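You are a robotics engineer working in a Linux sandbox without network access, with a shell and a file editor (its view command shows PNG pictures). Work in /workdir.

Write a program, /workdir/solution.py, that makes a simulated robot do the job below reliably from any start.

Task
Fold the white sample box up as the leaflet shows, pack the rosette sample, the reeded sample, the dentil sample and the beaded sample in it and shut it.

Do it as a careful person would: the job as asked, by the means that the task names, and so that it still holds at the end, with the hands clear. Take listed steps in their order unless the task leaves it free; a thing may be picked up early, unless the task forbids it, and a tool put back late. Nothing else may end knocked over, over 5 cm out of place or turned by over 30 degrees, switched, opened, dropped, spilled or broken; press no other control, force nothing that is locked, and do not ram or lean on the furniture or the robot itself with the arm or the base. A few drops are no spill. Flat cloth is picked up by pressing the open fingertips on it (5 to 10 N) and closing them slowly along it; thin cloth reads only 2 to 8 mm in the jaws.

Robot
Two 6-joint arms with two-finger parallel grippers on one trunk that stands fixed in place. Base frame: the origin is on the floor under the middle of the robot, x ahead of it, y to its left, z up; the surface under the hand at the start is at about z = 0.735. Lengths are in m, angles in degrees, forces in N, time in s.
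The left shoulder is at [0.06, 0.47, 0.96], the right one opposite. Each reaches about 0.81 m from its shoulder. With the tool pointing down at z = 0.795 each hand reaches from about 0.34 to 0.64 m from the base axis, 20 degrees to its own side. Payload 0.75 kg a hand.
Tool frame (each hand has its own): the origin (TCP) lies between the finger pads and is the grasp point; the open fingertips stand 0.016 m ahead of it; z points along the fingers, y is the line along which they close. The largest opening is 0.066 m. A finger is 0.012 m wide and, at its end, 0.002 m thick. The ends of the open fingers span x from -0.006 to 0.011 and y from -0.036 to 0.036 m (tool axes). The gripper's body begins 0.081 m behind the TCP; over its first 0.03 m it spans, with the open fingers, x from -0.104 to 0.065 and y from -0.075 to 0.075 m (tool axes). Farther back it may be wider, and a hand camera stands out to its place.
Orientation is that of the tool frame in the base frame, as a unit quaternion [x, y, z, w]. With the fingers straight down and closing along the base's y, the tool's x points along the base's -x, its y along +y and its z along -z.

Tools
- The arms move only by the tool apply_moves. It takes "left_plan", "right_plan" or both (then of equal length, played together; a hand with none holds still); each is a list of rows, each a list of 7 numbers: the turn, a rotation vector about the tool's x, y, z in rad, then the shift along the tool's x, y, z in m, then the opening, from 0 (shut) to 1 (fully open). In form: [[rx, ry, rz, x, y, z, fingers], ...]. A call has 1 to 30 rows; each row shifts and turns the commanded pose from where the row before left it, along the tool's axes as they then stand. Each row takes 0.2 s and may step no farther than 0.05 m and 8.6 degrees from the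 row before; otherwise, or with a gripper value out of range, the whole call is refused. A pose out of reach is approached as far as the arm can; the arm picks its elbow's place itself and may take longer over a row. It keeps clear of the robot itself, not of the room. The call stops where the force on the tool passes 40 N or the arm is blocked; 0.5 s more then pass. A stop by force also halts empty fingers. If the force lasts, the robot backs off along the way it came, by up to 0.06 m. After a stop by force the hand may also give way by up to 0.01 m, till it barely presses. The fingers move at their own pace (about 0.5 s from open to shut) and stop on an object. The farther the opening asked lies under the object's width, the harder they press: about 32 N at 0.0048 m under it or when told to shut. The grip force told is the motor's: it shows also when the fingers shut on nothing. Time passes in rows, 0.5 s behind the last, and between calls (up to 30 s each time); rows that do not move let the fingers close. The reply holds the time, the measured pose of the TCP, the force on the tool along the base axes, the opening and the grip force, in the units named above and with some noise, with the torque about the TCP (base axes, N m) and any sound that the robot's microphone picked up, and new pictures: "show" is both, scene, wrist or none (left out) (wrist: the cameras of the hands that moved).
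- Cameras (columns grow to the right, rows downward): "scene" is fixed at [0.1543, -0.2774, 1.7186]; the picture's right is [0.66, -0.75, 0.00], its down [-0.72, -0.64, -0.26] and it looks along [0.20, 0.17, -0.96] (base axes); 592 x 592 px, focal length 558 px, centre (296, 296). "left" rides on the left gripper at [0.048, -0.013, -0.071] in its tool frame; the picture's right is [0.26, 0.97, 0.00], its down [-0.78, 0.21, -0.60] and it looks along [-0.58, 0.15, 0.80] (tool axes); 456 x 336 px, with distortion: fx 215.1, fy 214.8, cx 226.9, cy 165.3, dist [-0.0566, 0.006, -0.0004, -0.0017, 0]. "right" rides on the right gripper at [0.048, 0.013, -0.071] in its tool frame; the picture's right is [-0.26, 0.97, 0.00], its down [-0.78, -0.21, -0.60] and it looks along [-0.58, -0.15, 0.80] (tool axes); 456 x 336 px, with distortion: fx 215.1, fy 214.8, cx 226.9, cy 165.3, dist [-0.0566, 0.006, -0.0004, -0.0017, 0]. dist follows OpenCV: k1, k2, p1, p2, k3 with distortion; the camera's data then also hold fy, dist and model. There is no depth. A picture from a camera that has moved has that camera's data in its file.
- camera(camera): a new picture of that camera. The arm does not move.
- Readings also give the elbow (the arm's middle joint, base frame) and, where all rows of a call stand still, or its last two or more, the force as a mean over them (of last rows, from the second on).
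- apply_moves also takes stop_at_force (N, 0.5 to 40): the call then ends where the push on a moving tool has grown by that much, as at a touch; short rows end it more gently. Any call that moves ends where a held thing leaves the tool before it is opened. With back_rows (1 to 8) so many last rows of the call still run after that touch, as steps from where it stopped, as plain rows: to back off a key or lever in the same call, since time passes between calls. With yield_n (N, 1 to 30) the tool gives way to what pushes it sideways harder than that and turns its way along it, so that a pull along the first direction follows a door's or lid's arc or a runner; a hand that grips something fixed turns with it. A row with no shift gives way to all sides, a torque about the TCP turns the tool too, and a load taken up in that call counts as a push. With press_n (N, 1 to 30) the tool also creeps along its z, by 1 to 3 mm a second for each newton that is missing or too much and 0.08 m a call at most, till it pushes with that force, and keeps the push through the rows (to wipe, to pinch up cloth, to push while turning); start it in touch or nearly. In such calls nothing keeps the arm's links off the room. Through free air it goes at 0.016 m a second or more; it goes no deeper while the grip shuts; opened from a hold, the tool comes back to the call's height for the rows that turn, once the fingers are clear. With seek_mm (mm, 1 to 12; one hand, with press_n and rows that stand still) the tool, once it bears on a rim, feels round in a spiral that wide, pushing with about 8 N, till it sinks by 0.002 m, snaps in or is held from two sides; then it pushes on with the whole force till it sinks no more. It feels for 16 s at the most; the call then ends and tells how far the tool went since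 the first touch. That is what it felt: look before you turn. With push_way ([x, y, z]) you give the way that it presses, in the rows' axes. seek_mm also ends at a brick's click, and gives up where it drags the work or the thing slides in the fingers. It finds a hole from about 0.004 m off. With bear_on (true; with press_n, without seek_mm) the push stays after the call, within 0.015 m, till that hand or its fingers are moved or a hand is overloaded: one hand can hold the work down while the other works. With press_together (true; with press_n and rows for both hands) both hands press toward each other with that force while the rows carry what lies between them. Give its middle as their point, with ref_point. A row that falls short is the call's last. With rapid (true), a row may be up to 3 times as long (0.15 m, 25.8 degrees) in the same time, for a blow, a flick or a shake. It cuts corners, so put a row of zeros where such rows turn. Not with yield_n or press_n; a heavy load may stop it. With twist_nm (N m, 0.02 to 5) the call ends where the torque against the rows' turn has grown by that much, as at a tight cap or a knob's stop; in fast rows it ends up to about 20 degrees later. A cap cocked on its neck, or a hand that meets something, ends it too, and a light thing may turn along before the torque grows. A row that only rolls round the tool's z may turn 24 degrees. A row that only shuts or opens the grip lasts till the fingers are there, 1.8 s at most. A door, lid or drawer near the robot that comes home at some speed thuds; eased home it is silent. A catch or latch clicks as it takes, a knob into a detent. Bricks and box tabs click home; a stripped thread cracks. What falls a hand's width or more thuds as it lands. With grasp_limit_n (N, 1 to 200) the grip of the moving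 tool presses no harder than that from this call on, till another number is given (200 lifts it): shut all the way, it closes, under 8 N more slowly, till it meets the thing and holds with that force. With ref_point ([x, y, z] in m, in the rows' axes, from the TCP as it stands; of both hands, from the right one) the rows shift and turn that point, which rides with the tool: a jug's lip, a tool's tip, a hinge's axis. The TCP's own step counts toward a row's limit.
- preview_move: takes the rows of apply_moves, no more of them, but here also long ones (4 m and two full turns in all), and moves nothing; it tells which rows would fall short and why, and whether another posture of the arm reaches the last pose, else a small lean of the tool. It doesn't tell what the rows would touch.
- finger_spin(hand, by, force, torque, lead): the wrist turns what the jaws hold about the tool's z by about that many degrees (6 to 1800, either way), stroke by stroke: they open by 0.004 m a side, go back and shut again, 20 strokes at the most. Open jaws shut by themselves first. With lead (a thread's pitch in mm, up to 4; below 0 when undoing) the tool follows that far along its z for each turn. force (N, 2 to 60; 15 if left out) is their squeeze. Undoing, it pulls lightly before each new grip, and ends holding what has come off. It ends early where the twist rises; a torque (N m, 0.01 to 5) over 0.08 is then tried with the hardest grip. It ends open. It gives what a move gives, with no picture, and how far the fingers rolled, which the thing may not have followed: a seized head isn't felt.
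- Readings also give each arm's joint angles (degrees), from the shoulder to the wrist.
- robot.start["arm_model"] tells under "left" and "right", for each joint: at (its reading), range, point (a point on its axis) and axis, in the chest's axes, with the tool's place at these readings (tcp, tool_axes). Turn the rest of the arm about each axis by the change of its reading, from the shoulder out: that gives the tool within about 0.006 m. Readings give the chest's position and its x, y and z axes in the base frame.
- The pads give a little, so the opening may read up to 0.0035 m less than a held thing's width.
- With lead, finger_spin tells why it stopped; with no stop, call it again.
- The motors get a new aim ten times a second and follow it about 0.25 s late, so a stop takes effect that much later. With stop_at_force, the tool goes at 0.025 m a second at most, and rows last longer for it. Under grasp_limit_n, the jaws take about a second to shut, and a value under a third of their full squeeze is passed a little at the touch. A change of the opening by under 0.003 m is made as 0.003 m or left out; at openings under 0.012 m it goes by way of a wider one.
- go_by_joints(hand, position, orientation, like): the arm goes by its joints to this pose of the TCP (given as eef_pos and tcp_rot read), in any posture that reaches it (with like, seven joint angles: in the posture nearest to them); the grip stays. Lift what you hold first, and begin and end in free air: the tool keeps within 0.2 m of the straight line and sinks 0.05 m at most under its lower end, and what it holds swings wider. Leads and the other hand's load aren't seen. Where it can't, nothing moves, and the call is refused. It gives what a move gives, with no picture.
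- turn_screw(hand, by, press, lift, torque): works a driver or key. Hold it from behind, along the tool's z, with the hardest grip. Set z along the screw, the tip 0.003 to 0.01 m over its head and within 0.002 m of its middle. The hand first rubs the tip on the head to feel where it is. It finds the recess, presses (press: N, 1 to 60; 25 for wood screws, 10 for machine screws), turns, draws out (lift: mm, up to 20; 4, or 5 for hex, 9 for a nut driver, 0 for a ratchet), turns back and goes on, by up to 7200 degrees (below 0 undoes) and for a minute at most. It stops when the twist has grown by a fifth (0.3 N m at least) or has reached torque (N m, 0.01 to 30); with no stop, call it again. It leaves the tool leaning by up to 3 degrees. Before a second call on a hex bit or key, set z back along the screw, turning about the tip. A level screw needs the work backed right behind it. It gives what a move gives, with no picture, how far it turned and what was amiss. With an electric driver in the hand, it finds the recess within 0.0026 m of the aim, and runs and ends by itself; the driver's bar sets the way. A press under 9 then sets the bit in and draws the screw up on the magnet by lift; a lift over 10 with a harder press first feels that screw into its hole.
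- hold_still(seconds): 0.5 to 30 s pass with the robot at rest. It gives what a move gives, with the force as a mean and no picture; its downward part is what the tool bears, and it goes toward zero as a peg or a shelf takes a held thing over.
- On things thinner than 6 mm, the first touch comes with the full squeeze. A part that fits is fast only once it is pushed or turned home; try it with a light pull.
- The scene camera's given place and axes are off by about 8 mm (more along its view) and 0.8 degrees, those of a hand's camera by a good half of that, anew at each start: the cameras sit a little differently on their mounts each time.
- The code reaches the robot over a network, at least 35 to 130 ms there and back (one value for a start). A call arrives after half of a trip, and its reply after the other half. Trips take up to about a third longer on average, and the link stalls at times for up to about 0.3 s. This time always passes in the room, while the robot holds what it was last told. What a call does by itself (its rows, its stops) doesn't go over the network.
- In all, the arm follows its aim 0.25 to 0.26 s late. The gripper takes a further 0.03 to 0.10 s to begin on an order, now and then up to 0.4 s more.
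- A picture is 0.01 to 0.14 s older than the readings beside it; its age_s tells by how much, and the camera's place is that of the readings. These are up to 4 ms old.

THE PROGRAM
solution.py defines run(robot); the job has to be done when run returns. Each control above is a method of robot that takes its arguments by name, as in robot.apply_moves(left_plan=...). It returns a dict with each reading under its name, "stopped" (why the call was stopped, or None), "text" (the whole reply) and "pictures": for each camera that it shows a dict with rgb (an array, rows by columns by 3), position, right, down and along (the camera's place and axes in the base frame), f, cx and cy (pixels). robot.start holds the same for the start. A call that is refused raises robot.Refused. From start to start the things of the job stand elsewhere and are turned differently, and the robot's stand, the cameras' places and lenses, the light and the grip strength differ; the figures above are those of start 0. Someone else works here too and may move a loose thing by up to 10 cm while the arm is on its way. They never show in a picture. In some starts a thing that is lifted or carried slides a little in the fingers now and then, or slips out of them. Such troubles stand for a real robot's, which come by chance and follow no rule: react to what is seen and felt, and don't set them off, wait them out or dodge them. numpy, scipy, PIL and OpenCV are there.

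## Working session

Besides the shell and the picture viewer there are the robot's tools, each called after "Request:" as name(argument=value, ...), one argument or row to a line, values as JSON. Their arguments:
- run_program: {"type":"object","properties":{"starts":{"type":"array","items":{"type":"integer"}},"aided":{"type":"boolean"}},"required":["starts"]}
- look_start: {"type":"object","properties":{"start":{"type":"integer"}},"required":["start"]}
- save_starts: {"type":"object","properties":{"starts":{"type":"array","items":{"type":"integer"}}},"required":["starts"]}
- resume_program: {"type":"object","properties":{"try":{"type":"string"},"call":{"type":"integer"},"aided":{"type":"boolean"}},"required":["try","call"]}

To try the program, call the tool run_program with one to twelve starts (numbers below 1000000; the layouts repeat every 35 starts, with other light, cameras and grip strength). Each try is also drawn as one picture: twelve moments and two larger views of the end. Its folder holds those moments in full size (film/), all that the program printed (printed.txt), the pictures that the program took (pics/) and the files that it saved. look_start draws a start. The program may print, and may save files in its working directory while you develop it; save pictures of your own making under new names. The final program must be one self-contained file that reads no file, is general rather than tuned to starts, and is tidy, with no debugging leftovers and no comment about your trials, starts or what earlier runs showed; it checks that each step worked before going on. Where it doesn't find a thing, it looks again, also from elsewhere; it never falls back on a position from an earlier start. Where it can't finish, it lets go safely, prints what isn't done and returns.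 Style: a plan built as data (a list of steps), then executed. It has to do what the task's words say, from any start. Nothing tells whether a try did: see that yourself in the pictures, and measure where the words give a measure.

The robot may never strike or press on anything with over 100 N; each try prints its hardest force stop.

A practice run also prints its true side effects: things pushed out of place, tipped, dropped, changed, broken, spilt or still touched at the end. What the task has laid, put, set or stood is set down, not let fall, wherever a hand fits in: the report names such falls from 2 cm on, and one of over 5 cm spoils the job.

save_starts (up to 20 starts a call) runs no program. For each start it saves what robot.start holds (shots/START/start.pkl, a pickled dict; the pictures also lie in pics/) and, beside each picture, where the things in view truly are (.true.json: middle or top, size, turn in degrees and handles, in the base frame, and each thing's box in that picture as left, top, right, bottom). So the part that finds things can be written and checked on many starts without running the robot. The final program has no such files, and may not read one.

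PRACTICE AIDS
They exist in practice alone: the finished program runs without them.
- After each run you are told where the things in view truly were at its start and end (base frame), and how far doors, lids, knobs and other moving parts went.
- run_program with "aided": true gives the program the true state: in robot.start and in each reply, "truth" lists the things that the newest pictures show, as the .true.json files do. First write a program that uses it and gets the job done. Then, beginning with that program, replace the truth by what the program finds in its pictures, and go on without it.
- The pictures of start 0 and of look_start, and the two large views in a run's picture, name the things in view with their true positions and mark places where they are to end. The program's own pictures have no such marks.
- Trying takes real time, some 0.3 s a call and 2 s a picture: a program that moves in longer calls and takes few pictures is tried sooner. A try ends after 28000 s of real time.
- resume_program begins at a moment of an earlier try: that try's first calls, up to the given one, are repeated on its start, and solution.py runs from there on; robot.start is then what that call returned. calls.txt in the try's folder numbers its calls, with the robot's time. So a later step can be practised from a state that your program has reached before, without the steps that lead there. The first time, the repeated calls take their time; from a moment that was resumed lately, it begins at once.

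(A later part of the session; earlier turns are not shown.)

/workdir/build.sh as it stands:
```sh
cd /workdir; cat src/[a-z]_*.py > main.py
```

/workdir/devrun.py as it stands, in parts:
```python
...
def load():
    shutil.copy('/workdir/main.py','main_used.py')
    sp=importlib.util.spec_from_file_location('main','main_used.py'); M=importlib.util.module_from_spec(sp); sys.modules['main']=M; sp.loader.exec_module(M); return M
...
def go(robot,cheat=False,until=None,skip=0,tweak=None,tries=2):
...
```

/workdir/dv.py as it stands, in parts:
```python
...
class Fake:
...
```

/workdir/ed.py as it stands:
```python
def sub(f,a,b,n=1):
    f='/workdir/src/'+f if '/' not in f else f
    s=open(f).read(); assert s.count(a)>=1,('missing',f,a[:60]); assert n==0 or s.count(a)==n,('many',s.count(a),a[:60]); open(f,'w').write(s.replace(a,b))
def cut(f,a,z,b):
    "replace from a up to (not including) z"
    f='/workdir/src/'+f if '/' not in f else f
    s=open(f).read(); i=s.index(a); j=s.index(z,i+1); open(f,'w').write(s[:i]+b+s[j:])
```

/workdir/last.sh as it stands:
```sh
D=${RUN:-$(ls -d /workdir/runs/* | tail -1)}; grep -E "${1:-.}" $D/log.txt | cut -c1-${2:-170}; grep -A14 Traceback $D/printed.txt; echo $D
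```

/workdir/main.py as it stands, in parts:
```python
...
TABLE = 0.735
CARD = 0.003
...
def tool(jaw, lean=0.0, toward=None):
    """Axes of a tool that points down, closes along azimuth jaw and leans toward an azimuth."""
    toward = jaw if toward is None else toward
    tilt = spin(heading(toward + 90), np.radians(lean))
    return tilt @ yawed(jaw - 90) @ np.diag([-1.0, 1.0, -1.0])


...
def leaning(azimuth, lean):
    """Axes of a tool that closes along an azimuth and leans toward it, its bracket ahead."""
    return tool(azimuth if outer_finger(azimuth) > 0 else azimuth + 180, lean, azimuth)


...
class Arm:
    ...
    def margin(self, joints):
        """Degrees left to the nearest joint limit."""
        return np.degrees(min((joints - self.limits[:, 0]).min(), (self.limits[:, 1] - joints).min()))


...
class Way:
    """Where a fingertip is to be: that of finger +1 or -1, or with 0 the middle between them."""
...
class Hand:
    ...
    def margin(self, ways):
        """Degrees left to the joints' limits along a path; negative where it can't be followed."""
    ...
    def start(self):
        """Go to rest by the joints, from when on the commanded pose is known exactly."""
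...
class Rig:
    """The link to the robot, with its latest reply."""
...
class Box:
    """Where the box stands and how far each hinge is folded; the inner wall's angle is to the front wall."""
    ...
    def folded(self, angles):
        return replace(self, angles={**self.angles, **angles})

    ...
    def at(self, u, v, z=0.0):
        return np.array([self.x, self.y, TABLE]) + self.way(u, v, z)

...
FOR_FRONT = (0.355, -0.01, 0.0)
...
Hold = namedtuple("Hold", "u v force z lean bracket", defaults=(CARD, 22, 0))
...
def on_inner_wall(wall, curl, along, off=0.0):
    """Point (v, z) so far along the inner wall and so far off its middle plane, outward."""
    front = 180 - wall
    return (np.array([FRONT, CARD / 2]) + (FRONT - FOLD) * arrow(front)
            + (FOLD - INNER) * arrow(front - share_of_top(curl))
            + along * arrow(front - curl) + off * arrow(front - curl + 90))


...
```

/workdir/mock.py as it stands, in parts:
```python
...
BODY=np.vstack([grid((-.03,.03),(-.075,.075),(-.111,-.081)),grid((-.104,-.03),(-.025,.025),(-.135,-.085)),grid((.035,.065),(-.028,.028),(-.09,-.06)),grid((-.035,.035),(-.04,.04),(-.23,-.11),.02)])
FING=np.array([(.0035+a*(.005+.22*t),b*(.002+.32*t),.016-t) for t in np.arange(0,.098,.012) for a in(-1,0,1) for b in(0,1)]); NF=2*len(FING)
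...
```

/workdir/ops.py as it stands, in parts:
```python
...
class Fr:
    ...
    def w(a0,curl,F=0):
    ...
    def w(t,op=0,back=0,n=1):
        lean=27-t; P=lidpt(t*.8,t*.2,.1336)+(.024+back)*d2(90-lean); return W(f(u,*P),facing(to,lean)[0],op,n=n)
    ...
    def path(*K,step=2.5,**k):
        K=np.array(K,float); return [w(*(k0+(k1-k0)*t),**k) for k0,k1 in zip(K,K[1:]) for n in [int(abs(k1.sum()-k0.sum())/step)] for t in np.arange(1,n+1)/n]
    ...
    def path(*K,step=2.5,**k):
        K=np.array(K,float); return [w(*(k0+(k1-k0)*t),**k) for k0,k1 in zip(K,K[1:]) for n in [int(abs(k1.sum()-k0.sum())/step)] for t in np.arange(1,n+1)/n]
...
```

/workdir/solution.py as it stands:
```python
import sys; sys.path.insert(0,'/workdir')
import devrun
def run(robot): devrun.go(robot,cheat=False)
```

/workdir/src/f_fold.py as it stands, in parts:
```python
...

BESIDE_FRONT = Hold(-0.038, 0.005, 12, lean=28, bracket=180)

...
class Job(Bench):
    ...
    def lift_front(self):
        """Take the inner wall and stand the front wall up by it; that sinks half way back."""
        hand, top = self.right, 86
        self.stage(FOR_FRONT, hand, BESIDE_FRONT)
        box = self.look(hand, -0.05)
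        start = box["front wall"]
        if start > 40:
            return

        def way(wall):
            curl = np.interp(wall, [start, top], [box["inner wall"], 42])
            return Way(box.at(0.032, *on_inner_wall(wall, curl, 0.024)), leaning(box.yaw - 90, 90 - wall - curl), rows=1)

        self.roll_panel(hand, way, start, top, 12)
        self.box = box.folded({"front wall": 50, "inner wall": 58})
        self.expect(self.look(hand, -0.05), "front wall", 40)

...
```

```bash
cd /workdir && cat mock.py | head -30; cat > t11.py <<'EOF'
from dv import *
from mock import BODY,FING,NF
from scipy.spatial import cKDTree
from main import *
rig=Rig(Fake(pickle.load(open('shots/3/start.pkl','rb'))))
def cloud(w):
    F=FING+[0,w.opening/2,0]; return w.tcp+np.vstack([F,F*[1,-1,1],BODY])@w.axes.T
box=Box(*FOR_FRONT)
for hu,hv,hl,br in((-.038,.005,28,180),(-.038,.005,40,180),(-.045,.015,40,180),(-.03,.02,42,180),(-.03,.02,42,0)):
    H=Way(box.at(hu,hv,CARD),tool(90+br,hl,90)); T=cKDTree(cloud(H)); print(hu,hv,hl,br,'holder margin',round(rig.left.margin([H])),'z',round(cloud(H)[NF:,2].min()-TABLE,3))
    for u in(.032,.05):
      for top,c in((86,42),(86,30),(80,36),(86,22)):
        ws=[Way(box.at(u,*on_inner_wall(w,np.interp(w,[0,top],[68,c]),.024)),leaning(-90,90-w-np.interp(w,[0,top],[68,c]))) for w in np.linspace(0,top,9)]
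        print('   ',u,top,c,round(rig.right.margin(ws)),round((min(T.query(cloud(w))[0].min() for w in ws)-.008)*1e3),end='')
    print()
EOF
python3 t11.py
```

```text
import sys,pickle,json,runpy,os,numpy as np,copy
sys.path.insert(0,'/workdir')
from kin import *
import traceback
from scipy.spatial import cKDTree
from mot import CAL
def grid(x,y,z,d=.012): return np.array([(a,b,c) for a in np.linspace(*x,int((x[1]-x[0])/d)+2) for b in np.linspace(*y,int((y[1]-y[0])/d)+2) for c in np.linspace(*z,int((z[1]-z[0])/d)+2)])
BODY=np.vstack([grid((-.03,.03),(-.075,.075),(-.111,-.081)),grid((-.104,-.03),(-.025,.025),(-.135,-.085)),grid((.035,.065),(-.028,.028),(-.09,-.06)),grid((-.035,.035),(-.04,.04),(-.23,-.11),.02)])
FING=np.array([(.0035+a*(.005+.22*t),b*(.002+.32*t),.016-t) for t in np.arange(0,.098,.012) for a in(-1,0,1) for b in(0,1)]); NF=2*len(FING)
def cloud(arm,q,op):
    p,Rm=arm.fk(q); F=FING+[0,op/2,0]; return p+np.vstack([F,F*[1,-1,1],BODY])@Rm.T
class Mock:
    class Refused(Exception): pass
    def __init__(s,k):
        s.start=pickle.load(open(f'/workdir/shots/{k}/start.pkl','rb'))
        T={}
        for c in('scene','left','right'):
            for t in json.load(open(f'/workdir/shots/{k}/pics/000_{c}.true.json'))['things']: T[t["name"]]=t
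        s.start['truth']=list(T.values()); s.o=dict(s.start); s.arm={h:Arm(s.start,h) for h in('left','right')}
        s.cloud={}; s.off={h:np.radians(CAL.get((k,h),[[0]*6])[0]) for h in s.arm}
        s.q={h:qof(s.start,h) for h in s.arm}
        if len(sys.argv)>2:
            x,y,a=map(float,sys.argv[2:5]); s.start['truth']=[dict(T['white sample box'],centre=[x,y,.736],yaw=a)]+[t for n,t in T.items() if 'box' not in n]; s.o=dict(s.start)
    def apply_moves(s,**kw):
        s.o=dict(s.o)
        s.n=getattr(s,'n',0)+1; worst={}
        for h in s.arm:
            rows=kw.get(h+'_plan')
            if not rows: continue
            assert len(rows)<=30
-0.038 0.005 28 180 holder margin 18 z 0.053
    0.032 86 42 -25 -4    0.032 86 30 7 -3    0.032 80 36 9 -6    0.032 86 22 17 3    0.05 86 42 -33 -4    0.05 86 30 1 -3    0.05 80 36 4 -7    0.05 86 22 14 3
-0.038 0.005 40 180 holder margin 19 z 0.029
    0.032 86 42 -25 -2    0.032 86 30 7 8    0.032 80 36 9 9    0.032 86 22 17 10    0.05 86 42 -33 -3    0.05 86 30 1 9    0.05 80 36 4 14    0.05 86 22 14 24
-0.045 0.015 40 180 holder margin 23 z 0.029
    0.032 86 42 -25 -5    0.032 86 30 7 16    0.032 80 36 9 16    0.032 86 22 17 17    0.05 86 42 -33 0    0.05 86 30 1 19    0.05 80 36 4 23    0.05 86 22 14 33
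-0.03 0.02 42 180 holder margin 28 z 0.025
    0.032 86 42 -25 -4    0.032 86 30 7 2    0.032 80 36 9 1    0.032 86 22 17 6    0.05 86 42 -33 2    0.05 86 30 1 19    0.05 80 36 4 19    0.05 86 22 14 21
-0.03 0.02 42 0 holder margin 28 z 0.025
    0.032 86 42 -25 -5    0.032 86 30 7 -4    0.032 80 36 9 -6    0.032 86 22 17 3    0.05 86 42 -33 3    0.05 86 30 1 12    0.05 80 36 4 12    0.05 86 22 14 15
```

```bash
cd /workdir && python3 - <<'EOF'
s=open('t11.py').read()
s=s.replace("((-.038,.005,28,180),(-.038,.005,40,180),(-.045,.015,40,180),(-.03,.02,42,180),(-.03,.02,42,0))","((-.038,.005,28,180),(-.008,.02,42,180),(-.008,.02,42,0),(-.008,.03,42,180),(-.04,.0,34,180),(-.008,.025,46,180))")
s=s.replace("round(cloud(H)[NF:,2].min()-TABLE,3))","round(cloud(H)[NF:,2].min()-TABLE,3),'box',round(cKDTree(box.folded({n:88 for n in PANELS if 'side' in n or 'ear' in n}).rim(UP*5)[0]).query(cloud(H)[cloud(H)[:,2]>TABLE+.02])[0].min()*1e3),'roll',round((T.query(cloud(Way(box.at(.032,-.068,.01),leaning(-90,0),.03)))[0].min()-.008)*1e3))")
s=s.replace("((86,42),(86,30),(80,36),(86,22))","((86,30),(86,25),(86,20))")
open('t11.py','w').write(s)
EOF
python3 t11.py
```

```text
-0.038 0.005 28 180 holder margin 18 z 0.053 box 12 roll 9
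    0.032 86 30 7 -3    0.032 86 25 14 -2    0.032 86 20 19 6    0.05 86 30 1 -3    0.05 86 25 10 -2    0.05 86 20 16 7
-0.008 0.02 42 180 holder margin 23 z 0.025 box 10 roll 14
    0.032 86 30 7 -4    0.032 86 25 14 -3    0.032 86 20 19 8    0.05 86 30 1 -2    0.05 86 25 10 -1    0.05 86 20 16 9
-0.008 0.02 42 0 holder margin 27 z 0.025 box 9 roll 14
    0.032 86 30 7 -5    0.032 86 25 14 -4    0.032 86 20 19 8    0.05 86 30 1 -4    0.05 86 25 10 -3    0.05 86 20 16 8
-0.008 0.03 42 180 holder margin 26 z 0.025 box 15 roll 24
    0.032 86 30 7 -5    0.032 86 25 14 4    0.032 86 20 19 16    0.05 86 30 1 -3    0.05 86 25 10 4    0.05 86 20 16 16
-0.04 0.0 34 180 holder margin -2 z 0.041 box 9 roll 11
    0.032 86 30 7 -3    0.032 86 25 14 4    0.032 86 20 19 12    0.05 86 30 1 -4    0.05 86 25 10 4    0.05 86 20 16 13
-0.008 0.025 46 180 holder margin 27 z 0.016 box 14 roll 28
    0.032 86 30 7 -3    0.032 86 25 14 7    0.032 86 20 19 20    0.05 86 30 1 -2    0.05 86 25 10 8    0.05 86 20 16 20
```

```bash
cd /workdir && python3 - <<'EOF'
from ed import *
f='f_fold.py'
sub(f,"BESIDE_FRONT = Hold(-0.038, 0.005, 12, lean=28, bracket=180)","BEHIND_FRONT = Hold(-0.008, 0.028, 14, lean=42, bracket=180)")
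sub(f,"BESIDE_FRONT","BEHIND_FRONT",0)
sub(f,'''            curl = np.interp(wall, [start, top], [box["inner wall"], 42])
            return Way(box.at(0.032,''','''            curl = min(box["inner wall"], 106 - wall)
            return Way(box.at(0.036,''')
sub(f,'''"front wall": 50, "inner wall": 58''','''"front wall": 50, "inner wall": 48''')
EOF
sh build.sh; python3 mock2.py 3 16| grep -v "{'leaflet': -\?[0-9]*} "; cat > solution.py <<'EOF'
import sys; sys.path.insert(0,'/workdir')
import devrun
def run(robot): devrun.go(robot,cheat=False)
EOF
grep -h '== 13' runs/038*/log.txt
```

```text
  start the front wall ['right'] {'body-box': 8} ['start_front:1242', 'start_fold:1179', 'pinch_up:1164']
  start the front wall ['right'] {'limit': 5, 'body-box': 8} ['start_front:1242', 'start_fold:1179', 'pinch_up:1166']
  start the front wall ['right'] {'limit': 5, 'body-box': 10} ['start_front:1242', 'start_fold:1179', 'pinch_up:1170']
  loosen the front wall's creases ['right'] {'hands': 11} ['break_front:1249', 'sweep:1198']
  roll the front wall over ['right'] {'body-box': 11} ['roll_front:1290']
3 calls 241 pics 60 t 677
== 13 roll the front wall up and over call 388 t838 real977
== 13 roll the front wall up and over call 384 t812 real978
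== 13 roll the front wall up and over call 428 t888 real1059
```

Request:
resume_program(
  try="038_start6",
  call=384,
  aided=true,
)

```text
start 6: the program ran to its end; ended at 1086 s after 107 calls; force stops 0; side effects: sample tray was pushed out of place; picture: runs/039_start6/film.png
truly, at the start (base frame, m): white sample box middle [0.287, 0.162, 0.736], turned -77.0 degrees; rosette sample middle [0.429, -0.117, 0.748], turned 168.0 degrees; white sample box inside top [0.289, 0.163, 0.738], turned -77.0 degrees; reeded sample middle [0.341, -0.098, 0.748], turned 172.0 degrees; dentil sample middle [0.411, -0.199, 0.748], turned 163.0 degrees; beaded sample middle [0.324, -0.18, 0.748], turned 171.0 degrees; sample tray middle [0.376, -0.149, 0.741], turned 168.0 degrees; white sample box back wall middle [0.38, 0.183, 0.736], turned to -0.0 degrees (shut 90.0, open 0.0); white sample box right side middle [0.312, 0.05, 0.736], turned to 0.0 degrees (shut 90.0, open 0.0); white sample box right back ear middle [0.405, 0.071, 0.736], turned to 0.0 degrees (shut 90.0, open 0.0); white sample box front wall middle [0.194, 0.141, 0.736], turned to -0.0 degrees (shut 90.0, open 0.0); white sample box lid middle [0.468, 0.203, 0.736], turned to -0.0 degrees (shut 90.0, open 0.0); white sample box left side middle [0.262, 0.275, 0.736], turned to 0.0 degrees (shut 90.0, open 0.0); white sample box right front ear middle [0.217, 0.029, 0.736], turned to -0.0 degrees (shut 90.0, open 0.0); white sample box left back ear middle [0.354, 0.295, 0.736], turned to 0.0 degrees (shut 90.0, open 0.0); white sample box wall top middle [0.168, 0.136, 0.736], turned to -0.0 degrees (shut 90.0, open 0.0)
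truly, at the end (base frame, m): white sample box middle [0.354, -0.003, 0.736], turned 0.0 degrees; rosette sample middle [0.455, -0.46, 0.748], turned 168.0 degrees; white sample box inside top [0.354, -0.002, 0.738], turned 0.0 degrees; reeded sample middle [0.368, -0.441, 0.748], turned 172.0 degrees; dentil sample middle [0.438, -0.542, 0.748], turned 163.0 degrees; beaded sample middle [0.35, -0.523, 0.748], turned 171.0 degrees; white sample box lid flap middle [0.356, 0.267, 0.737], turned to 0.0 degrees (shut 90.0, open 0.0); white sample box lid middle [0.355, 0.182, 0.737], turned to -0.0 degrees (shut 90.0, open 0.0); white sample box left lid wing middle [0.251, 0.185, 0.737], turned to 0.1 degrees (shut 90.0, open 0.0); white sample box wall top middle [0.354, -0.111, 0.771], turned to 30.1 degrees (shut 90.0, open 0.0); white sample box inner wall middle [0.354, -0.092, 0.786], turned to 77.9 degrees (shut 90.0, open 0.0); white sample box right lid wing middle [0.46, 0.184, 0.737], turned to 0.1 degrees (shut 90.0, open 0.0); white sample box front wall middle [0.354, -0.093, 0.752], turned to 41.6 degrees (shut 90.0, open 0.0); sample tray middle [0.403, -0.492, 0.741], turned 168.0 degrees; white sample box back wall middle [0.355, 0.092, 0.737], turned to 0.0 degrees (shut 90.0, open 0.0); white sample box left front ear middle [0.291, -0.073, 0.761], turned to 87.1 degrees (shut 90.0, open 0.0)
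truly, parts that move: white sample box back wall turns from 90 (shut) to 0 (open) degrees: -0 at the start, -0.7 to 0.5 on the way, 0 at the end; white sample box right side turns from 90 (shut) to 0 (open) degrees: 0 at the start, 0 to 147.2 on the way, 88.1 at the end; white sample box right back ear turns from 90 (shut) to 0 (open) degrees: 0 at the start, -30 to 145.8 on the way, 86.5 at the end; white sample box front wall turns from 90 (shut) to 0 (open) degrees: -0 at the start, -2.6 to 90.7 on the way, 41.6 at the end; white sample box lid turns from 90 (shut) to 0 (open) degrees: -0 at the start, -0.2 to 0.7 on the way, -0 at the end; white sample box left side turns from 90 (shut) to 0 (open) degrees: 0 at the start, 0 to 148.4 on the way, 88.9 at the end; white sample box right front ear turns from 90 (shut) to 0 (open) degrees: -0 at the start, -30.1 to 147.4 on the way, 87.8 at the end; white sample box left back ear turns from 90 (shut) to 0 (open) degrees: 0 at the start, -35.8 to 145.8 on the way, 86.5 at the end
stand the front wall up: the front wall stands at 31 degrees
lock the front wall's tabs: the front wall stands at 42 degrees
stand the front wall up: the jaws read 0 mm in place of 3
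FAILED 13 stand the front wall up
```

```bash
cd /workdir && sh last.sh . 175
```

```text
restored /workdir/runs/038_start6/state/13_384_811.9.pkl
== 13 stand the front wall up call 384 t812 real0
385 park>park>travel:330 R e[-0.2  1.5 -0.4] F[12  8  0] op66.0/0 | rs=88 rbe=87 ls=88 rfe=88 lbe=87 wt=6 lfe=87 iw=62 @=0.357,-0.006,0 ros=0.455,-0.460,0.748,168 ree=0.368,-0
386 park>travel>lift:356 L e[-0.   1.6 -2.2] F[-2  2 -7] op0.0/0 | @=0.356,-0.004,0
387 park>park>travel:330 L e[ 0.1 -1.   0.1] F[12 -9 -1] op66.0/0 | 
388 view_of>picture>travel:330 L e[-0.3 -0.1  0.1] F[-13  16  -5] op66.0/0 | 
389 look>view_of>picture:900 | 
  SEE 390 n332 a0.99 0.351,-0.003,0.0 front wall=-0 inner wall=5 err[  0.7  -1.3   0.   -0.2 -63.7] BAD
391 stage>press>travel:330 L e[-10.7  44.3  98.5] F[ 12 -10  -5] op10.2/0 | 
392 stage>press>travel:330 L e[-0.9  0.7  0.5] F[-6 10  7] op0.0/17 | 
393 lift_front>stage>press:343 L e[-0.4 -0.3  0. ] F[-6 10  8] op0.0/17 | 
394 lift_front>stage>press:345 L e[-0.3 -1.6 -0.3] F[-6  5 26] op0.0/17 | @=0.357,-0.005,0
395 view_of>picture>travel:330 R e[0.3 0.1 1.1] F[-11 -14  -4] op66.0/0 | 
396 look>view_of>picture:900 | 
  SEE 397 n231 a0.97 0.352,-0.004,0.1 front wall=-2 inner wall=74 err[ 0.3 -0.7  0.1 -2.3  5. ] BAD
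398 roll_panel>grip>travel:330 R e[-0.6 -1.7 -0.4] F[-9 -9  4] op39.1/0 | 
399 lift_front>roll_panel>grip:1055 R e[-0.6 -0.8  1.4] F[-9 -8  5] op39.0/0 | 
400 roll_panel>grip>settle:311 R e[ 0.8  0.5 -0.1] F[-10  -8   5] op39.0/0 | 
401 lift_front>roll_panel>grip:1057 R e[ 1.9  0.9 -1.3] F[-7 -8  4] op2.0/33 | wt=7 iw=66
402 lift_front>roll_panel:1220 R e[ 1.7 -3.9 -2.9] F[-14 -24   1] op2.6/13 | fw=79 rfe=89 wt=3 lfe=89 iw=28
403 lift_front>roll_panel:1222 | fw=81 iw=27
404 lift_front>roll_panel:1223 R e[ 1.7  0.1 -1. ] F[15 18 -5] op2.3/12 | fw=53 rfe=88 wt=4 lfe=87 iw=49
405 lift_front>roll_panel>let_go:1071 R e[ 1.6 -2.3 -1. ] F[15 19 -5] op15.9/0 | fw=46 wt=5 iw=51
406 lift_front>roll_panel>let_go:1072 R e[ 0.5 -1.  -1. ] F[ 0 -1 -7] op15.9/0 | 
407 view_of>picture>travel:330 R e[ 0.3  0.1 -1.2] F[11 16  2] op65.6/0 | 
408 look>view_of>picture:900 | 
  SEE 409 n167 a0.93 0.351,-0.004,-0.1 front wall=31 inner wall=151 err[ -0.3  -0.9  -0.1 -14.5  94.3] BAD
410 recover>let_go:1071 R e[ 0.4 -0.1 -0.9] F[ 5  6 -2] op65.6/0 | 
411 recover>let_go:1072 R e[ 0.3  0.4 -0.8] F[-1  0 -8] op65.6/0 | 
412 recover>park>travel:330 R e[ 0.5  0.7 -1.1] F[10  9  0] op65.6/0 | 
413 park>travel>lift:356 L e[-2.3 -0.9 -1.8] F[-3  1 -7] op0.0/17 | fw=45 @=0.356,-0.004,0
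414 recover>park>travel:330 L e[-10.6 -88.  -29.2] F[ 2 -3 -8] op45.0/0 | 
415 recover>park>travel:330 L e[ 3.1 -0.5  1.3] F[ 6 -3 -5] op66.0/0 | 
TROUBLE
== 13 stand the front wall up call 415 t897 real153
416 view_of>picture>travel:330 L e[-0.9  1.9 -0.1] F[-13  16  -5] op66.0/0 | 
417 look>view_of>picture:900 | 
  SEE 418 n317 a0.98 0.350,-0.002,0.1 front wall=53 inner wall=48 err[-0.5 -0.6  0.1  8.2 -9. ] BAD
419 stage>press>travel:330 L e[-11.5  43.3  96.8] F[ 12 -10  -6] op8.0/0 | 
420 stage>press>travel:330 L e[-1.6 -0.6 -0.8] F[-7 10  8] op0.0/19 | 
421 lift_front>stage>press:343 L e[-1.4 -1.5 -0.8] F[-7  8  8] op0.0/19 | 
422 stage>press>settle:311 L e[-0.3 -1.  -1. ] F[ 7 -8 -9] op0.0/20 | 
423 lift_front>stage>press:345 L e[ 0.8 -1.2 -0.1] F[-7  7 28] op0.0/19 | 
424 view_of>picture>travel:330 R e[-1.3  0.4  0.3] F[-10 -13  -3] op65.6/0 | 
425 look>view_of>picture:900 | 
  SEE 426 n353 a0.96 0.350,-0.003,-0.1 front wall=31 inner wall=150 err[ -0.4  -0.8  -0.1 -13.9  93.1] BAD
427 roll_panel>grip>travel:330 R e[0.3 0.5 1.3] F[2 4 5] op41.7/0 | 
428 lift_front>roll_panel>grip:1055 R e[ 0.6 -0.4  0.4] F[3 4 5] op41.6/0 | 
429 lift_front>roll_panel>grip:1057 R e[-1.  -0.6 -3.7] F[-3 -2 -1] op2.6/14 | fw=42 iw=55 @=0.356,-0.005,0
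430 lift_front>roll_panel:1220 R e[-1.4 -4.5 -9.6] F[-17 -25  -6] op2.3/13 | fw=84 rfe=89 wt=2 lfe=89 iw=21
431 lift_front>roll_panel:1222 | fw=85 iw=20
432 lift_front>roll_panel:1223 R e[-1.1 -0.3 -7.2] F[ 17  23 -11] op2.3/13 | fw=58 rfe=88 wt=4 lfe=87 iw=43
433 lift_front>roll_panel>let_go:1071 R e[ 0.4 -0.7 -0.5] F[ 7 11 -6] op15.7/0 | fw=51
434 lift_front>roll_panel>let_go:1072 R e[ 0.3 -0.7  0.4] F[ 0 -1 -7] op15.7/0 | fw=49 wt=5 iw=44
435 view_of>picture>travel:330 R e[ 0.8  0.6 -2.8] F[12 17  1] op66.0/0 | 
436 look>view_of>picture:900 | 
  SEE 437 n308 a0.97 0.350,-0.003,-0.1 front wall=43 inner wall=132 err[-0.6 -0.7 -0.1 -5.6 83.1] BAD
== 14 roll the front wall over call 437 t954 real270
438 roll_front>travel:330 R e[-1.8 -1.9  0.3] F[-8 -6  7] op57.0/0 | 
439 roll_front>settle:311 R e[2.1 1.4 0.4] F[-8 -5  7] op57.0/0 | 
440 roll_front>settle:311 R e[0.9 2.1 0.9] F[1 0 5] op57.0/0 | 
441 roll_front>settle:311 R e[ 0.7  0.8 -0.4] F[  9   4 -10] op57.0/0 | 
442 roll_front:1290 R e[-0.   1.1 -2.8] F[-9 -7  9] op45.6/2 | fw=70 wt=10 lfe=88 iw=78
443 roll_front:1290 R e[ 2.7 -1.5 -2.4] F[-7 -8  7] op42.7/0 | fw=90 rfe=90 wt=13 lfe=90 iw=95
444 roll_front:1290 R e[ 2.4 -1.7 -1.3] F[ -9 -11   6] op29.1/1 | fw=87 rfe=89 wt=15 lfe=89 iw=122
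445 roll_front:1290 R e[2.5 0.9 1.7] F[-2  0  7] op20.7/7 | rs=89 fw=90 ls=89 rfe=90 wt=18 lfe=90 iw=134
446 roll_front:1293 R e[1.9 0.8 1.5] F[ -9 -13   7] op26.9/4 | wt=13 iw=132
447 roll_front:1295 R e[ 1.4  0.3 -1.9] F[4 5 8] op27.0/4 | wt=18 iw=135
448 roll_front:1296 R e[ 0.7  0.2 -3.5] F[10 13 -8] op8.8/30 | rs=90 fw=91 ls=90 wt=54 iw=124 @=0.356,-0.006,0
449 roll_front:1298 | wt=58 iw=121
450 roll_front>let_go:1071 R e[0.9 2.4 2.3] F[ 4  6 -9] op29.8/1 | fw=89 wt=44 iw=117
451 roll_front>let_go:1072 R e[-1.   2.2  1. ] F[ 0  1 -6] op29.6/0 | rs=88 fw=52 ls=89 rfe=88 wt=30 lfe=87 iw=78
== 15 lock the front wall's tabs call 451 t989 real331
452 lock_front>press>travel:330 R e[-0.   0.6  1.2] F[2 3 6] op0.0/26 | rbe=86
453 lock_front>press:343 R e[0.3 1.1 2.2] F[2 3 6] op0.0/25 | iw=81
454 lock_front>press>settle:311 R e[ 0.2  0.6 -0.1] F[3 4 5] op0.0/26 | fw=50 iw=85
455 lock_front>press:345 R e[-0.4 -0.6 -1.3] F[ 1  2 20] op0.0/26 | rs=90 fw=49 ls=90 rfe=89 wt=32 lfe=88 iw=92
456 lock_front>lift:356 R e[-0.2 -0.9 -2.4] F[ 0 -1 -7] op0.0/25 | rs=88 fw=48 ls=89 rfe=88 wt=30 lfe=87 iw=78
457 lock_front>press>travel:330 R e[-0.5  0.7  1.5] F[2 3 5] op0.0/26 | 
458 lock_front>press:343 R e[0.5 0.4 1.1] F[1 2 7] op0.0/26 | fw=46 iw=85
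459 lock_front>press:345 R e[ 0.5 -0.2 -0.6] F[ 1  1 19] op0.0/26 | rs=90 fw=44 ls=91 wt=32 lfe=88 iw=93
460 lock_front>lift:356 R e[ 0.2 -0.6  1.1] F[-1 -1 -7] op0.0/25 | rs=88 fw=45 ls=89 wt=30 lfe=87 iw=78
461 lock_front>press>travel:330 R e[ 0.4 -1.8  0.1] F[2 2 4] op0.0/26 | 
462 lock_front>press:343 R e[ 0.9 -1.   1.5] F[2 3 6] op0.0/26 | fw=44 iw=84
463 lock_front>press:345 R e[-0.  -2.4 -1.3] F[-4 -7 18] op0.0/26 | rs=90 fw=40 ls=90 rfe=89 wt=32 lfe=88 iw=94
464 lock_front>lift:356 R e[ 0.6 -0.2 -0.1] F[-1 -1 -8] op0.0/26 | rs=88 fw=42 ls=89 rfe=88 wt=30 lfe=87 iw=78
465 view_of>picture>travel:330 R e[ 1.1  1.9 -0.6] F[ 0  0 -7] op66.0/0 | 
466 look>view_of>picture:900 | 
  SEE 467 n302 a0.98 0.351,-0.004,-0.3 front wall=42 inner wall=105 err[ 0.5  0.  -0.3 -0.6 -2.8]
468 recover>let_go:1071 R e[1.7 2.1 2.8] F[ 5  8 -3] op66.0/0 | 
469 recover>let_go:1072 R e[ 0.6  1.6 -0.7] F[-1  0 -8] op66.0/0 | 
470 recover>park>travel:330 R e[-2.1  0.9  0.4] F[10  8  1] op66.0/0 | lbe=86
471 park>travel>lift:356 L e[-1.4 -1.2 -2.3] F[ 0  1 -7] op0.0/19 | @=0.355,-0.004,0
472 recover>park>travel:330 L e[-10.8 -86.4 -31. ] F[ 1 -2 -9] op45.0/0 | 
473 recover>park>travel:330 L e[3.6 0.5 0.2] F[ 6 -4 -4] op66.0/0 | 
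TROUBLE
== 13 stand the front wall up call 473 t1035 real411
474 view_of>picture>travel:330 L e[-2.1  0.8  0.6] F[-11  16  -5] op66.0/0 | 
475 look>view_of>picture:900 | 
  SEE 476 n381 a0.98 0.350,-0.002,-0.4 front wall=41 inner wall=105 err[ 0.  -0.4 -0.4 -0.9 -3.3]
477 stage>press>travel:330 L e[-11.6  43.6  96.4] F[ 12 -10  -6] op8.0/0 | 
478 stage>press>travel:330 L e[-0.8 -0.7 -1.5] F[-7 10  6] op0.0/20 | 
479 lift_front>stage>press:343 L e[-1.  -1.  -0.9] F[-9  9  8] op0.0/20 | 
480 lift_front>stage>press:345 L e[-0.6 -2.4 -0.2] F[-6  7 28] op0.0/19 | @=0.355,-0.005,0
481 view_of>picture>travel:330 R e[ 0.6 -2.   0.1] F[-10 -14  -5] op66.0/0 | 
482 look>view_of>picture:900 | 
  SEE 483 n335 a0.95 0.352,-0.004,-0.2 front wall=38 inner wall=139 err[ 2.  -0.9 -0.2 -4.5 31. ] BAD
484 roll_panel>grip>travel:330 R e[ 0.1  1.2 -0.3] F[-2 -2  4] op42.0/0 | @=0.356,-0.005,0
485 lift_front>roll_panel>grip:1055 R e[-0.1  0.2 -0.2] F[2 4 5] op38.9/0 | iw=81
486 lift_front>roll_panel>grip:1057 R e[-0.2 -1.7 -3.5] F[-4 -4  3] op0.0/0 | fw=41 iw=78
487 lift_front>roll_panel>grip:1059 | 
488 recover>park>travel:330 R e[-1.5  1.5  0.8] F[12  8  1] op66.0/0 | 
489 park>travel>lift:356 L e[-1.3 -1.7 -2.7] F[-3  1 -7] op0.0/19 | fw=42 @=0.354,-0.003,0
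490 recover>park>travel:330 L e[-11.9 -88.  -29.8] F[ 4 -3 -7] op45.0/0 | 
491 recover>park>travel:330 L e[ 2.6  0.6 -0.3] F[ 5 -4 -5] op66.0/0 | 
TROUBLE
FAILED
/workdir/runs/039_start6
```

```bash
cd /workdir && ls runs | tr '\n' ' '; for r in 021 022 023 024; do echo "--- $r"; grep -hE "wt|wall top|click" runs/${r}_*/log.txt | cut -c1-200 | tail -22; done 2>/dev/null | head -100
```

```text
003_start0 004_start0 004_start12 005_start12 006_start12 007_start12 008_start12 009_start12 010_start12 011_start12 012_start12 013_start12 014_start12 015_start12 016_start12 017_start12 018_start12 019_start12 020_start12 021_start12 022_start12 023_start12 024_start12 025_start12 026_start12 027_start12 028_start12 029_start12 030_start12 031_start12 032_start12 033_start12 034_start12 035_start12 036_start0 037_start3 037_start6 037_start8 038_start3 038_start6 038_start8 039_start6 --- 021
-6 r 11 e [0.2 1.9 0.5] F [-4 -5 18] op 0.0485 13.8 | 0.350 -0.010 y1 rs=88 rfe=89 wt=3 iw=7 rbe=86 ls=84 lfe=86 lbe=87
-16 r 12 e [-0.   1.5  0.5] F [-6 -7 20] op 0.0483 12.6 | 0.350 -0.010 y1 rs=88 rfe=89 wt=8 iw=12 rbe=86 ls=84 lfe=86 lbe=87
-27 r 13 e [0.4 2.3 1.1] F [-6 -8 20] op 0.0478 13.8 | 0.350 -0.010 y1 rs=88 rfe=89 wt=11 iw=21 rbe=86 ls=84 lfe=86 lbe=87
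-42 r 14 e [0.5 2.9 0.8] F [ -7 -10  22] op 0.0465 12.5 | 0.350 -0.010 y1 rs=88 rfe=89 wt=8 iw=41 rbe=86 ls=84 lfe=86 lbe=87
under r 24 e [ 2.5 -6.3 -1.8] F [-10 -15   9] op 0.0 18.2 | 0.351 -0.004 y1 rs=88 rfe=89 wt=-2 iw=10 rbe=86 ls=84 lfe=86 lbe=87
[12 30] l45 op0.000 r 25 e [ 4.9 -3.3  2.2] F [-1 -8 -6] op 0.0 18.2 | 0.352 -0.004 y2 rs=88 rfe=89 wt=10 iw=37 rbe=86 ls=84 lfe=86 lbe=87
[30 50] l45 op0.000 r 26 e [ 2.5 -0.5 -0.4] F [-1 -5 -7] op 0.0 18.1 | 0.352 -0.004 y2 rs=88 rfe=89 fw=27 wt=13 iw=43 rbe=86 ls=84 lfe=86 lbe=87
[55 80] l45 op0.025 r 27 e [-0.8  0.2 -3.9] F [-7 -9  7] op 0.025 0.1 | 0.352 -0.004 y2 rs=88 rfe=89 fw=80 wt=5 iw=27 rbe=86 ls=84 lfe=88 lbe=87
[70 98] l45 op0.039 r 28 e [ 1.  -2.  -0.8] F [-11 -14  12] op 0.0382 0.5 | 0.352 -0.004 y2 rs=88 rfe=112 fw=92 wt=34 iw=37 rbe=86 ls=84 lfe=102 lbe=87
[ 90 105] l31 op0.041 r 29 e [ 4.8 -2.9  3.1] F [ -9 -12  12] op 0.0415 1.0 | 0.352 -0.004 y2 rs=88 rfe=108 fw=91 wt=53 iw=45 rbe=86 ls=84 lfe=100 lbe=87
[ 90 135] l12 op0.030 r 30 e [ 2.6 -2.1 -0.3] F [-7 -9  7] op 0.0315 1.3 | 0.352 -0.004 y2 rs=88 rfe=89 fw=88 wt=82 iw=54 rbe=86 ls=88 lfe=90 lbe=87
[ 90 160] l0 op0.019 r 31 e [ 2.1 -0.7 -0.2] F [3 8 8] op 0.0198 2.5 | 0.352 -0.004 y2 rs=90 rfe=90 fw=89 wt=93 iw=67 rbe=86 ls=90 lfe=90 lbe=87
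[ 90 178] l0 op0.011 r 32 e [1.8 3.6 3.5] F [12 20  0] op 0.0177 15.3 | 0.352 -0.004 y2 rs=90 rfe=90 fw=89 wt=89 iw=73 rbe=86 ls=89 lfe=90 lbe=87
squeeze r 33 e [2.  3.  3.7] F [13 16  0] op 0.017 22.6 | 0.352 -0.004 y2 rs=90 rfe=90 fw=89 wt=87 iw=77 rbe=86 ls=89 lfe=90 lbe=87
held r 34 e [2.1 3.1 4.1] F [10 11 -2] op 0.0165 23.2 | 0.352 -0.005 y1 rs=90 rfe=90 fw=89 wt=85 iw=79 rbe=86 ls=89 lfe=90 lbe=87
free r 35 e [-1.5 -1.2 -5.7] F [ 0  0 -8] op 0.03 0.0 | 0.352 -0.005 y1 rs=88 rfe=89 fw=56 wt=55 iw=46 rbe=86 ls=85 lfe=87 lbe=87
--- 022
open r 1 e [-0.5 -0.9 -0.8] F [-11 -15   6] op 0.026 3.1 | 0.352 -0.004 y2 rs=90 rfe=90 fw=90 wt=92 iw=58 rbe=86 ls=90 lfe=91 lbe=87
down r 2 e [-1.1 -1.2 -5.5] F [-7 -7  7] op 0.0265 7.7 | 0.353 -0.004 y2 rs=90 rfe=90 fw=89 wt=96 iw=62 rbe=86 ls=90 lfe=90 lbe=87
squeeze r 3 e [-1.4 -1.1 -4.5] F [10 14 -9] op 0.0088 13.1 | 0.353 -0.004 y2 rs=90 rfe=90 fw=90 wt=71 iw=109 rbe=86 ls=89 lfe=90 lbe=87
held r 4 e [-1.4 -1.  -4. ] F [ 8 11 -8] op 0.0085 13.3 | 0.353 -0.004 y2 rs=90 rfe=90 fw=90 wt=71 iw=109 rbe=86 ls=89 lfe=90 lbe=87
free r 6 e [-1.  -3.3 -8.5] F [ 1  2 -7] op 0.03 0.2 | 0.353 -0.004 y2 rs=90 rfe=90 fw=90 wt=75 iw=104 rbe=86 ls=89 lfe=90 lbe=87
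--- 023
TEXT heard: click, click
press r 5 e [-2.1  0.6 -1.2] F [ 2  4 21] op 0.0 17.8 | 0.353 -0.004 y2 rs=90 rfe=90 fw=90 wt=88 iw=91 rbe=86 ls=89 lfe=90 lbe=87
20 r 6 e [-0.  0. -0.] F [0 1 1] op 0.0005 0.6 | 0.353 -0.004 y2 rs=90 rfe=90 fw=89 wt=91 iw=88 rbe=86 ls=89 lfe=90 lbe=87
free r 7 e [0.  1.2 0.3] F [ 2  3 -8] op 0.0 0.1 | 0.353 -0.005 y2 rs=90 rfe=90 fw=89 wt=91 iw=88 rbe=86 ls=89 lfe=90 lbe=87
--- 024
closed l 99 e [-2.  -0.9  0.6] F [-1  0  3] op 0.043 6.6 | 0.352 -0.056 y0 rs=90 rfe=90 fw=89 wt=91 iw=88 rbe=85 ls=89 lfe=90 lbe=87 llw=92 rlw=88
squeeze l 101 e [-2.2  1.3  0.2] F [ 4 -2 15] op 0.038 13.3 | 0.352 -0.056 y0 rs=90 rfe=90 fw=89 wt=91 iw=88 rbe=85 ls=89 lfe=90 lbe=87 llw=92 rlw=88
-6 l 102 e [-1.8  1.5  0.1] F [-10  10  19] op 0.0367 13.1 | 0.352 -0.057 y0 rs=90 rfe=90 fw=89 wt=91 iw=88 rbe=85 ls=89 lfe=90 lbe=87 llw=92 rlw=88 lf=10
-16 l 103 e [-1.7  1.6  0.4] F [-8  9 17] op 0.0365 12.8 | 0.352 -0.057 y0 rs=90 rfe=90 fw=89 wt=91 iw=88 rbe=85 ls=89 lfe=90 lbe=87 llw=92 rlw=88 lf=20
-27 l 104 e [-2.   1.2  0.4] F [-9 12 16] op 0.0362 13.2 | 0.352 -0.057 y0 rs=90 rfe=90 fw=89 wt=91 iw=88 rbe=85 ls=89 lfe=90 lbe=87 llw=92 rlw=88 lf=31
-42 l 105 e [-1.8  1.1  0. ] F [-11  14  18] op 0.0357 12.7 | 0.352 -0.057 y0 rs=90 rfe=90 fw=89 wt=91 iw=88 rbe=85 ls=89 lfe=90 lbe=87 llw=92 rlw=88 lf=46
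free l 107 e [-2.6  2.9 -0.6] F [ 10 -14  -7] op 0.046 0.1 | 0.353 -0.061 y0 rs=90 rfe=90 fw=89 wt=91 iw=88 rbe=85 ls=89 lfe=90 lbe=87 llw=92 rlw=88 lf=19
press r 111 e [-0.4  1.   0.7] F [ 9 13 21] op 0.0 17.3 | 0.353 -0.060 y0 rs=90 rfe=90 fw=89 wt=91 iw=88 rbe=85 ls=89 lfe=90 lbe=87 llw=92 rlw=88 lf=19
start l 114 e [-0.1  0.2 -0.3] F [-6  2  7] op 0.0198 0.1 | 0.353 -0.060 y0 rs=90 rfe=90 fw=89 wt=91 iw=88 rbe=85 ls=89 lfe=90 lbe=87 llw=92 rlw=88 lf=19
under l 115 e [1.1 0.3 0.4] F [-7  4  7] op 0.0198 0.1 | 0.353 -0.060 y0 rs=90 rfe=90 fw=89 wt=91 iw=88 rbe=85 ls=89 lfe=90 lbe=87 llw=92 rlw=88 lf=19
49 l 116 e [-0.3 -0.8 -0.6] F [  3   6 -11] op 0.0208 2.4 | 0.353 -0.060 y0 rs=90 rfe=90 fw=89 wt=91 iw=88 rbe=85 ls=89 lfe=90 lbe=87 llw=92 rlw=88 lf=46
90 l 117 e [-0.2 -0.8 -0.2] F [-6  8  1] op 0.0205 1.4 | 0.353 -0.060 y0 rs=90 rfe=90 fw=89 wt=91 iw=88 rbe=85 ls=89 lfe=90 lbe=87 llw=92 rlw=88 lf=89
123 l 118 e [-1.6  0.5 -1.4] F [-7 10  8] op 0.02 0.1 | 0.353 -0.060 y0 rs=90 rfe=90 fw=89 wt=91 iw=88 rbe=85 ls=89 lfe=90 lbe=87 llw=92 rlw=88 lf=122
156 l 119 e [-1.1  0.6 -1.4] F [-7  9  9] op 0.0198 0.1 | 0.353 -0.060 y0 rs=90 rfe=90 fw=89 wt=91 iw=88 rbe=85 ls=89 lfe=90 lbe=87 llw=92 rlw=88 lf=161
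end l 121 e [-0.   0.3 -0.7] F [ 8 -2 -8] op 0.0195 0.0 | 0.353 -0.060 y0 rs=90 rfe=90 fw=89 wt=91 iw=88 rbe=85 ls=89 lfe=90 lbe=87 llw=92 rlw=88 lf=159
back l 123 e [-5.4 -1.9  4.8] F [ 9 -5 -9] op 0.0198 0.1 | 0.353 -0.060 y0 rs=90 rfe=90 fw=89 wt=91 iw=88 rbe=85 ls=89 lfe=90 lbe=87 llw=92 rlw=88 lf=92
press r 129 e [1.1 0.6 0.9] F [-1 -3 27] op 0.0 17.5 | 0.350 -0.066 y0 rs=90 rfe=90 fw=89 wt=91 iw=88 rbe=85 ls=89 lfe=90 lbe=87 llw=92 rlw=88 lf=92
grip l 135 e [-2.6  0.6 -0.3] F [ 6 -8  0] op 0.0022 22.5 | 0.350 -0.066 y0 rs=90 rfe=90 fw=89 wt=91 iw=88 rbe=85 ls=89 lfe=90 lbe=87 llw=92 rlw=88 lf=88
30 l 136 e [-2.4 -0.5 -1.1] F [-9 12  0] op 0.0025 9.7 | 0.350 -0.066 y0 rs=90 rfe=90 fw=89 wt=91 iw=88 rbe=85 bw=19 ls=89 lfe=90 lbe=87 llw=92 l=11 rlw=88 lf=76
60 l 137 e [-1.8  2.2 -0.9] F [-13  24  -1] op 0.0025 9.2 | 0.351 -0.066 y0 rs=90 rfe=90 fw=89 wt=91 iw=88 rbe=86 bw=45 ls=89 lfe=90 lbe=87 llw=92 l=12 rlw=88 lf=67
down l 139 e [-1.7  1.4 -2.3] F [ 10 -15  -3] op 0.0025 9.6 | 0.351 -0.066 y0 rs=90 rfe=90 fw=89 wt=91 iw=88 rbe=86 bw=25 ls=89 lfe=90 lbe=87 llw=92 l=2 rlw=88 lf=79
free l 140 e [-2.5  0.5 -3.5] F [ 1  1 -8] op 0.0195 0.0 | 0.351 -0.066 y0 rs=90 rfe=90 fw=89 wt=91 iw=88 rbe=86 bw=20 ls=89 lfe=90 lbe=87 llw=92 rlw=88 lf=81
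```

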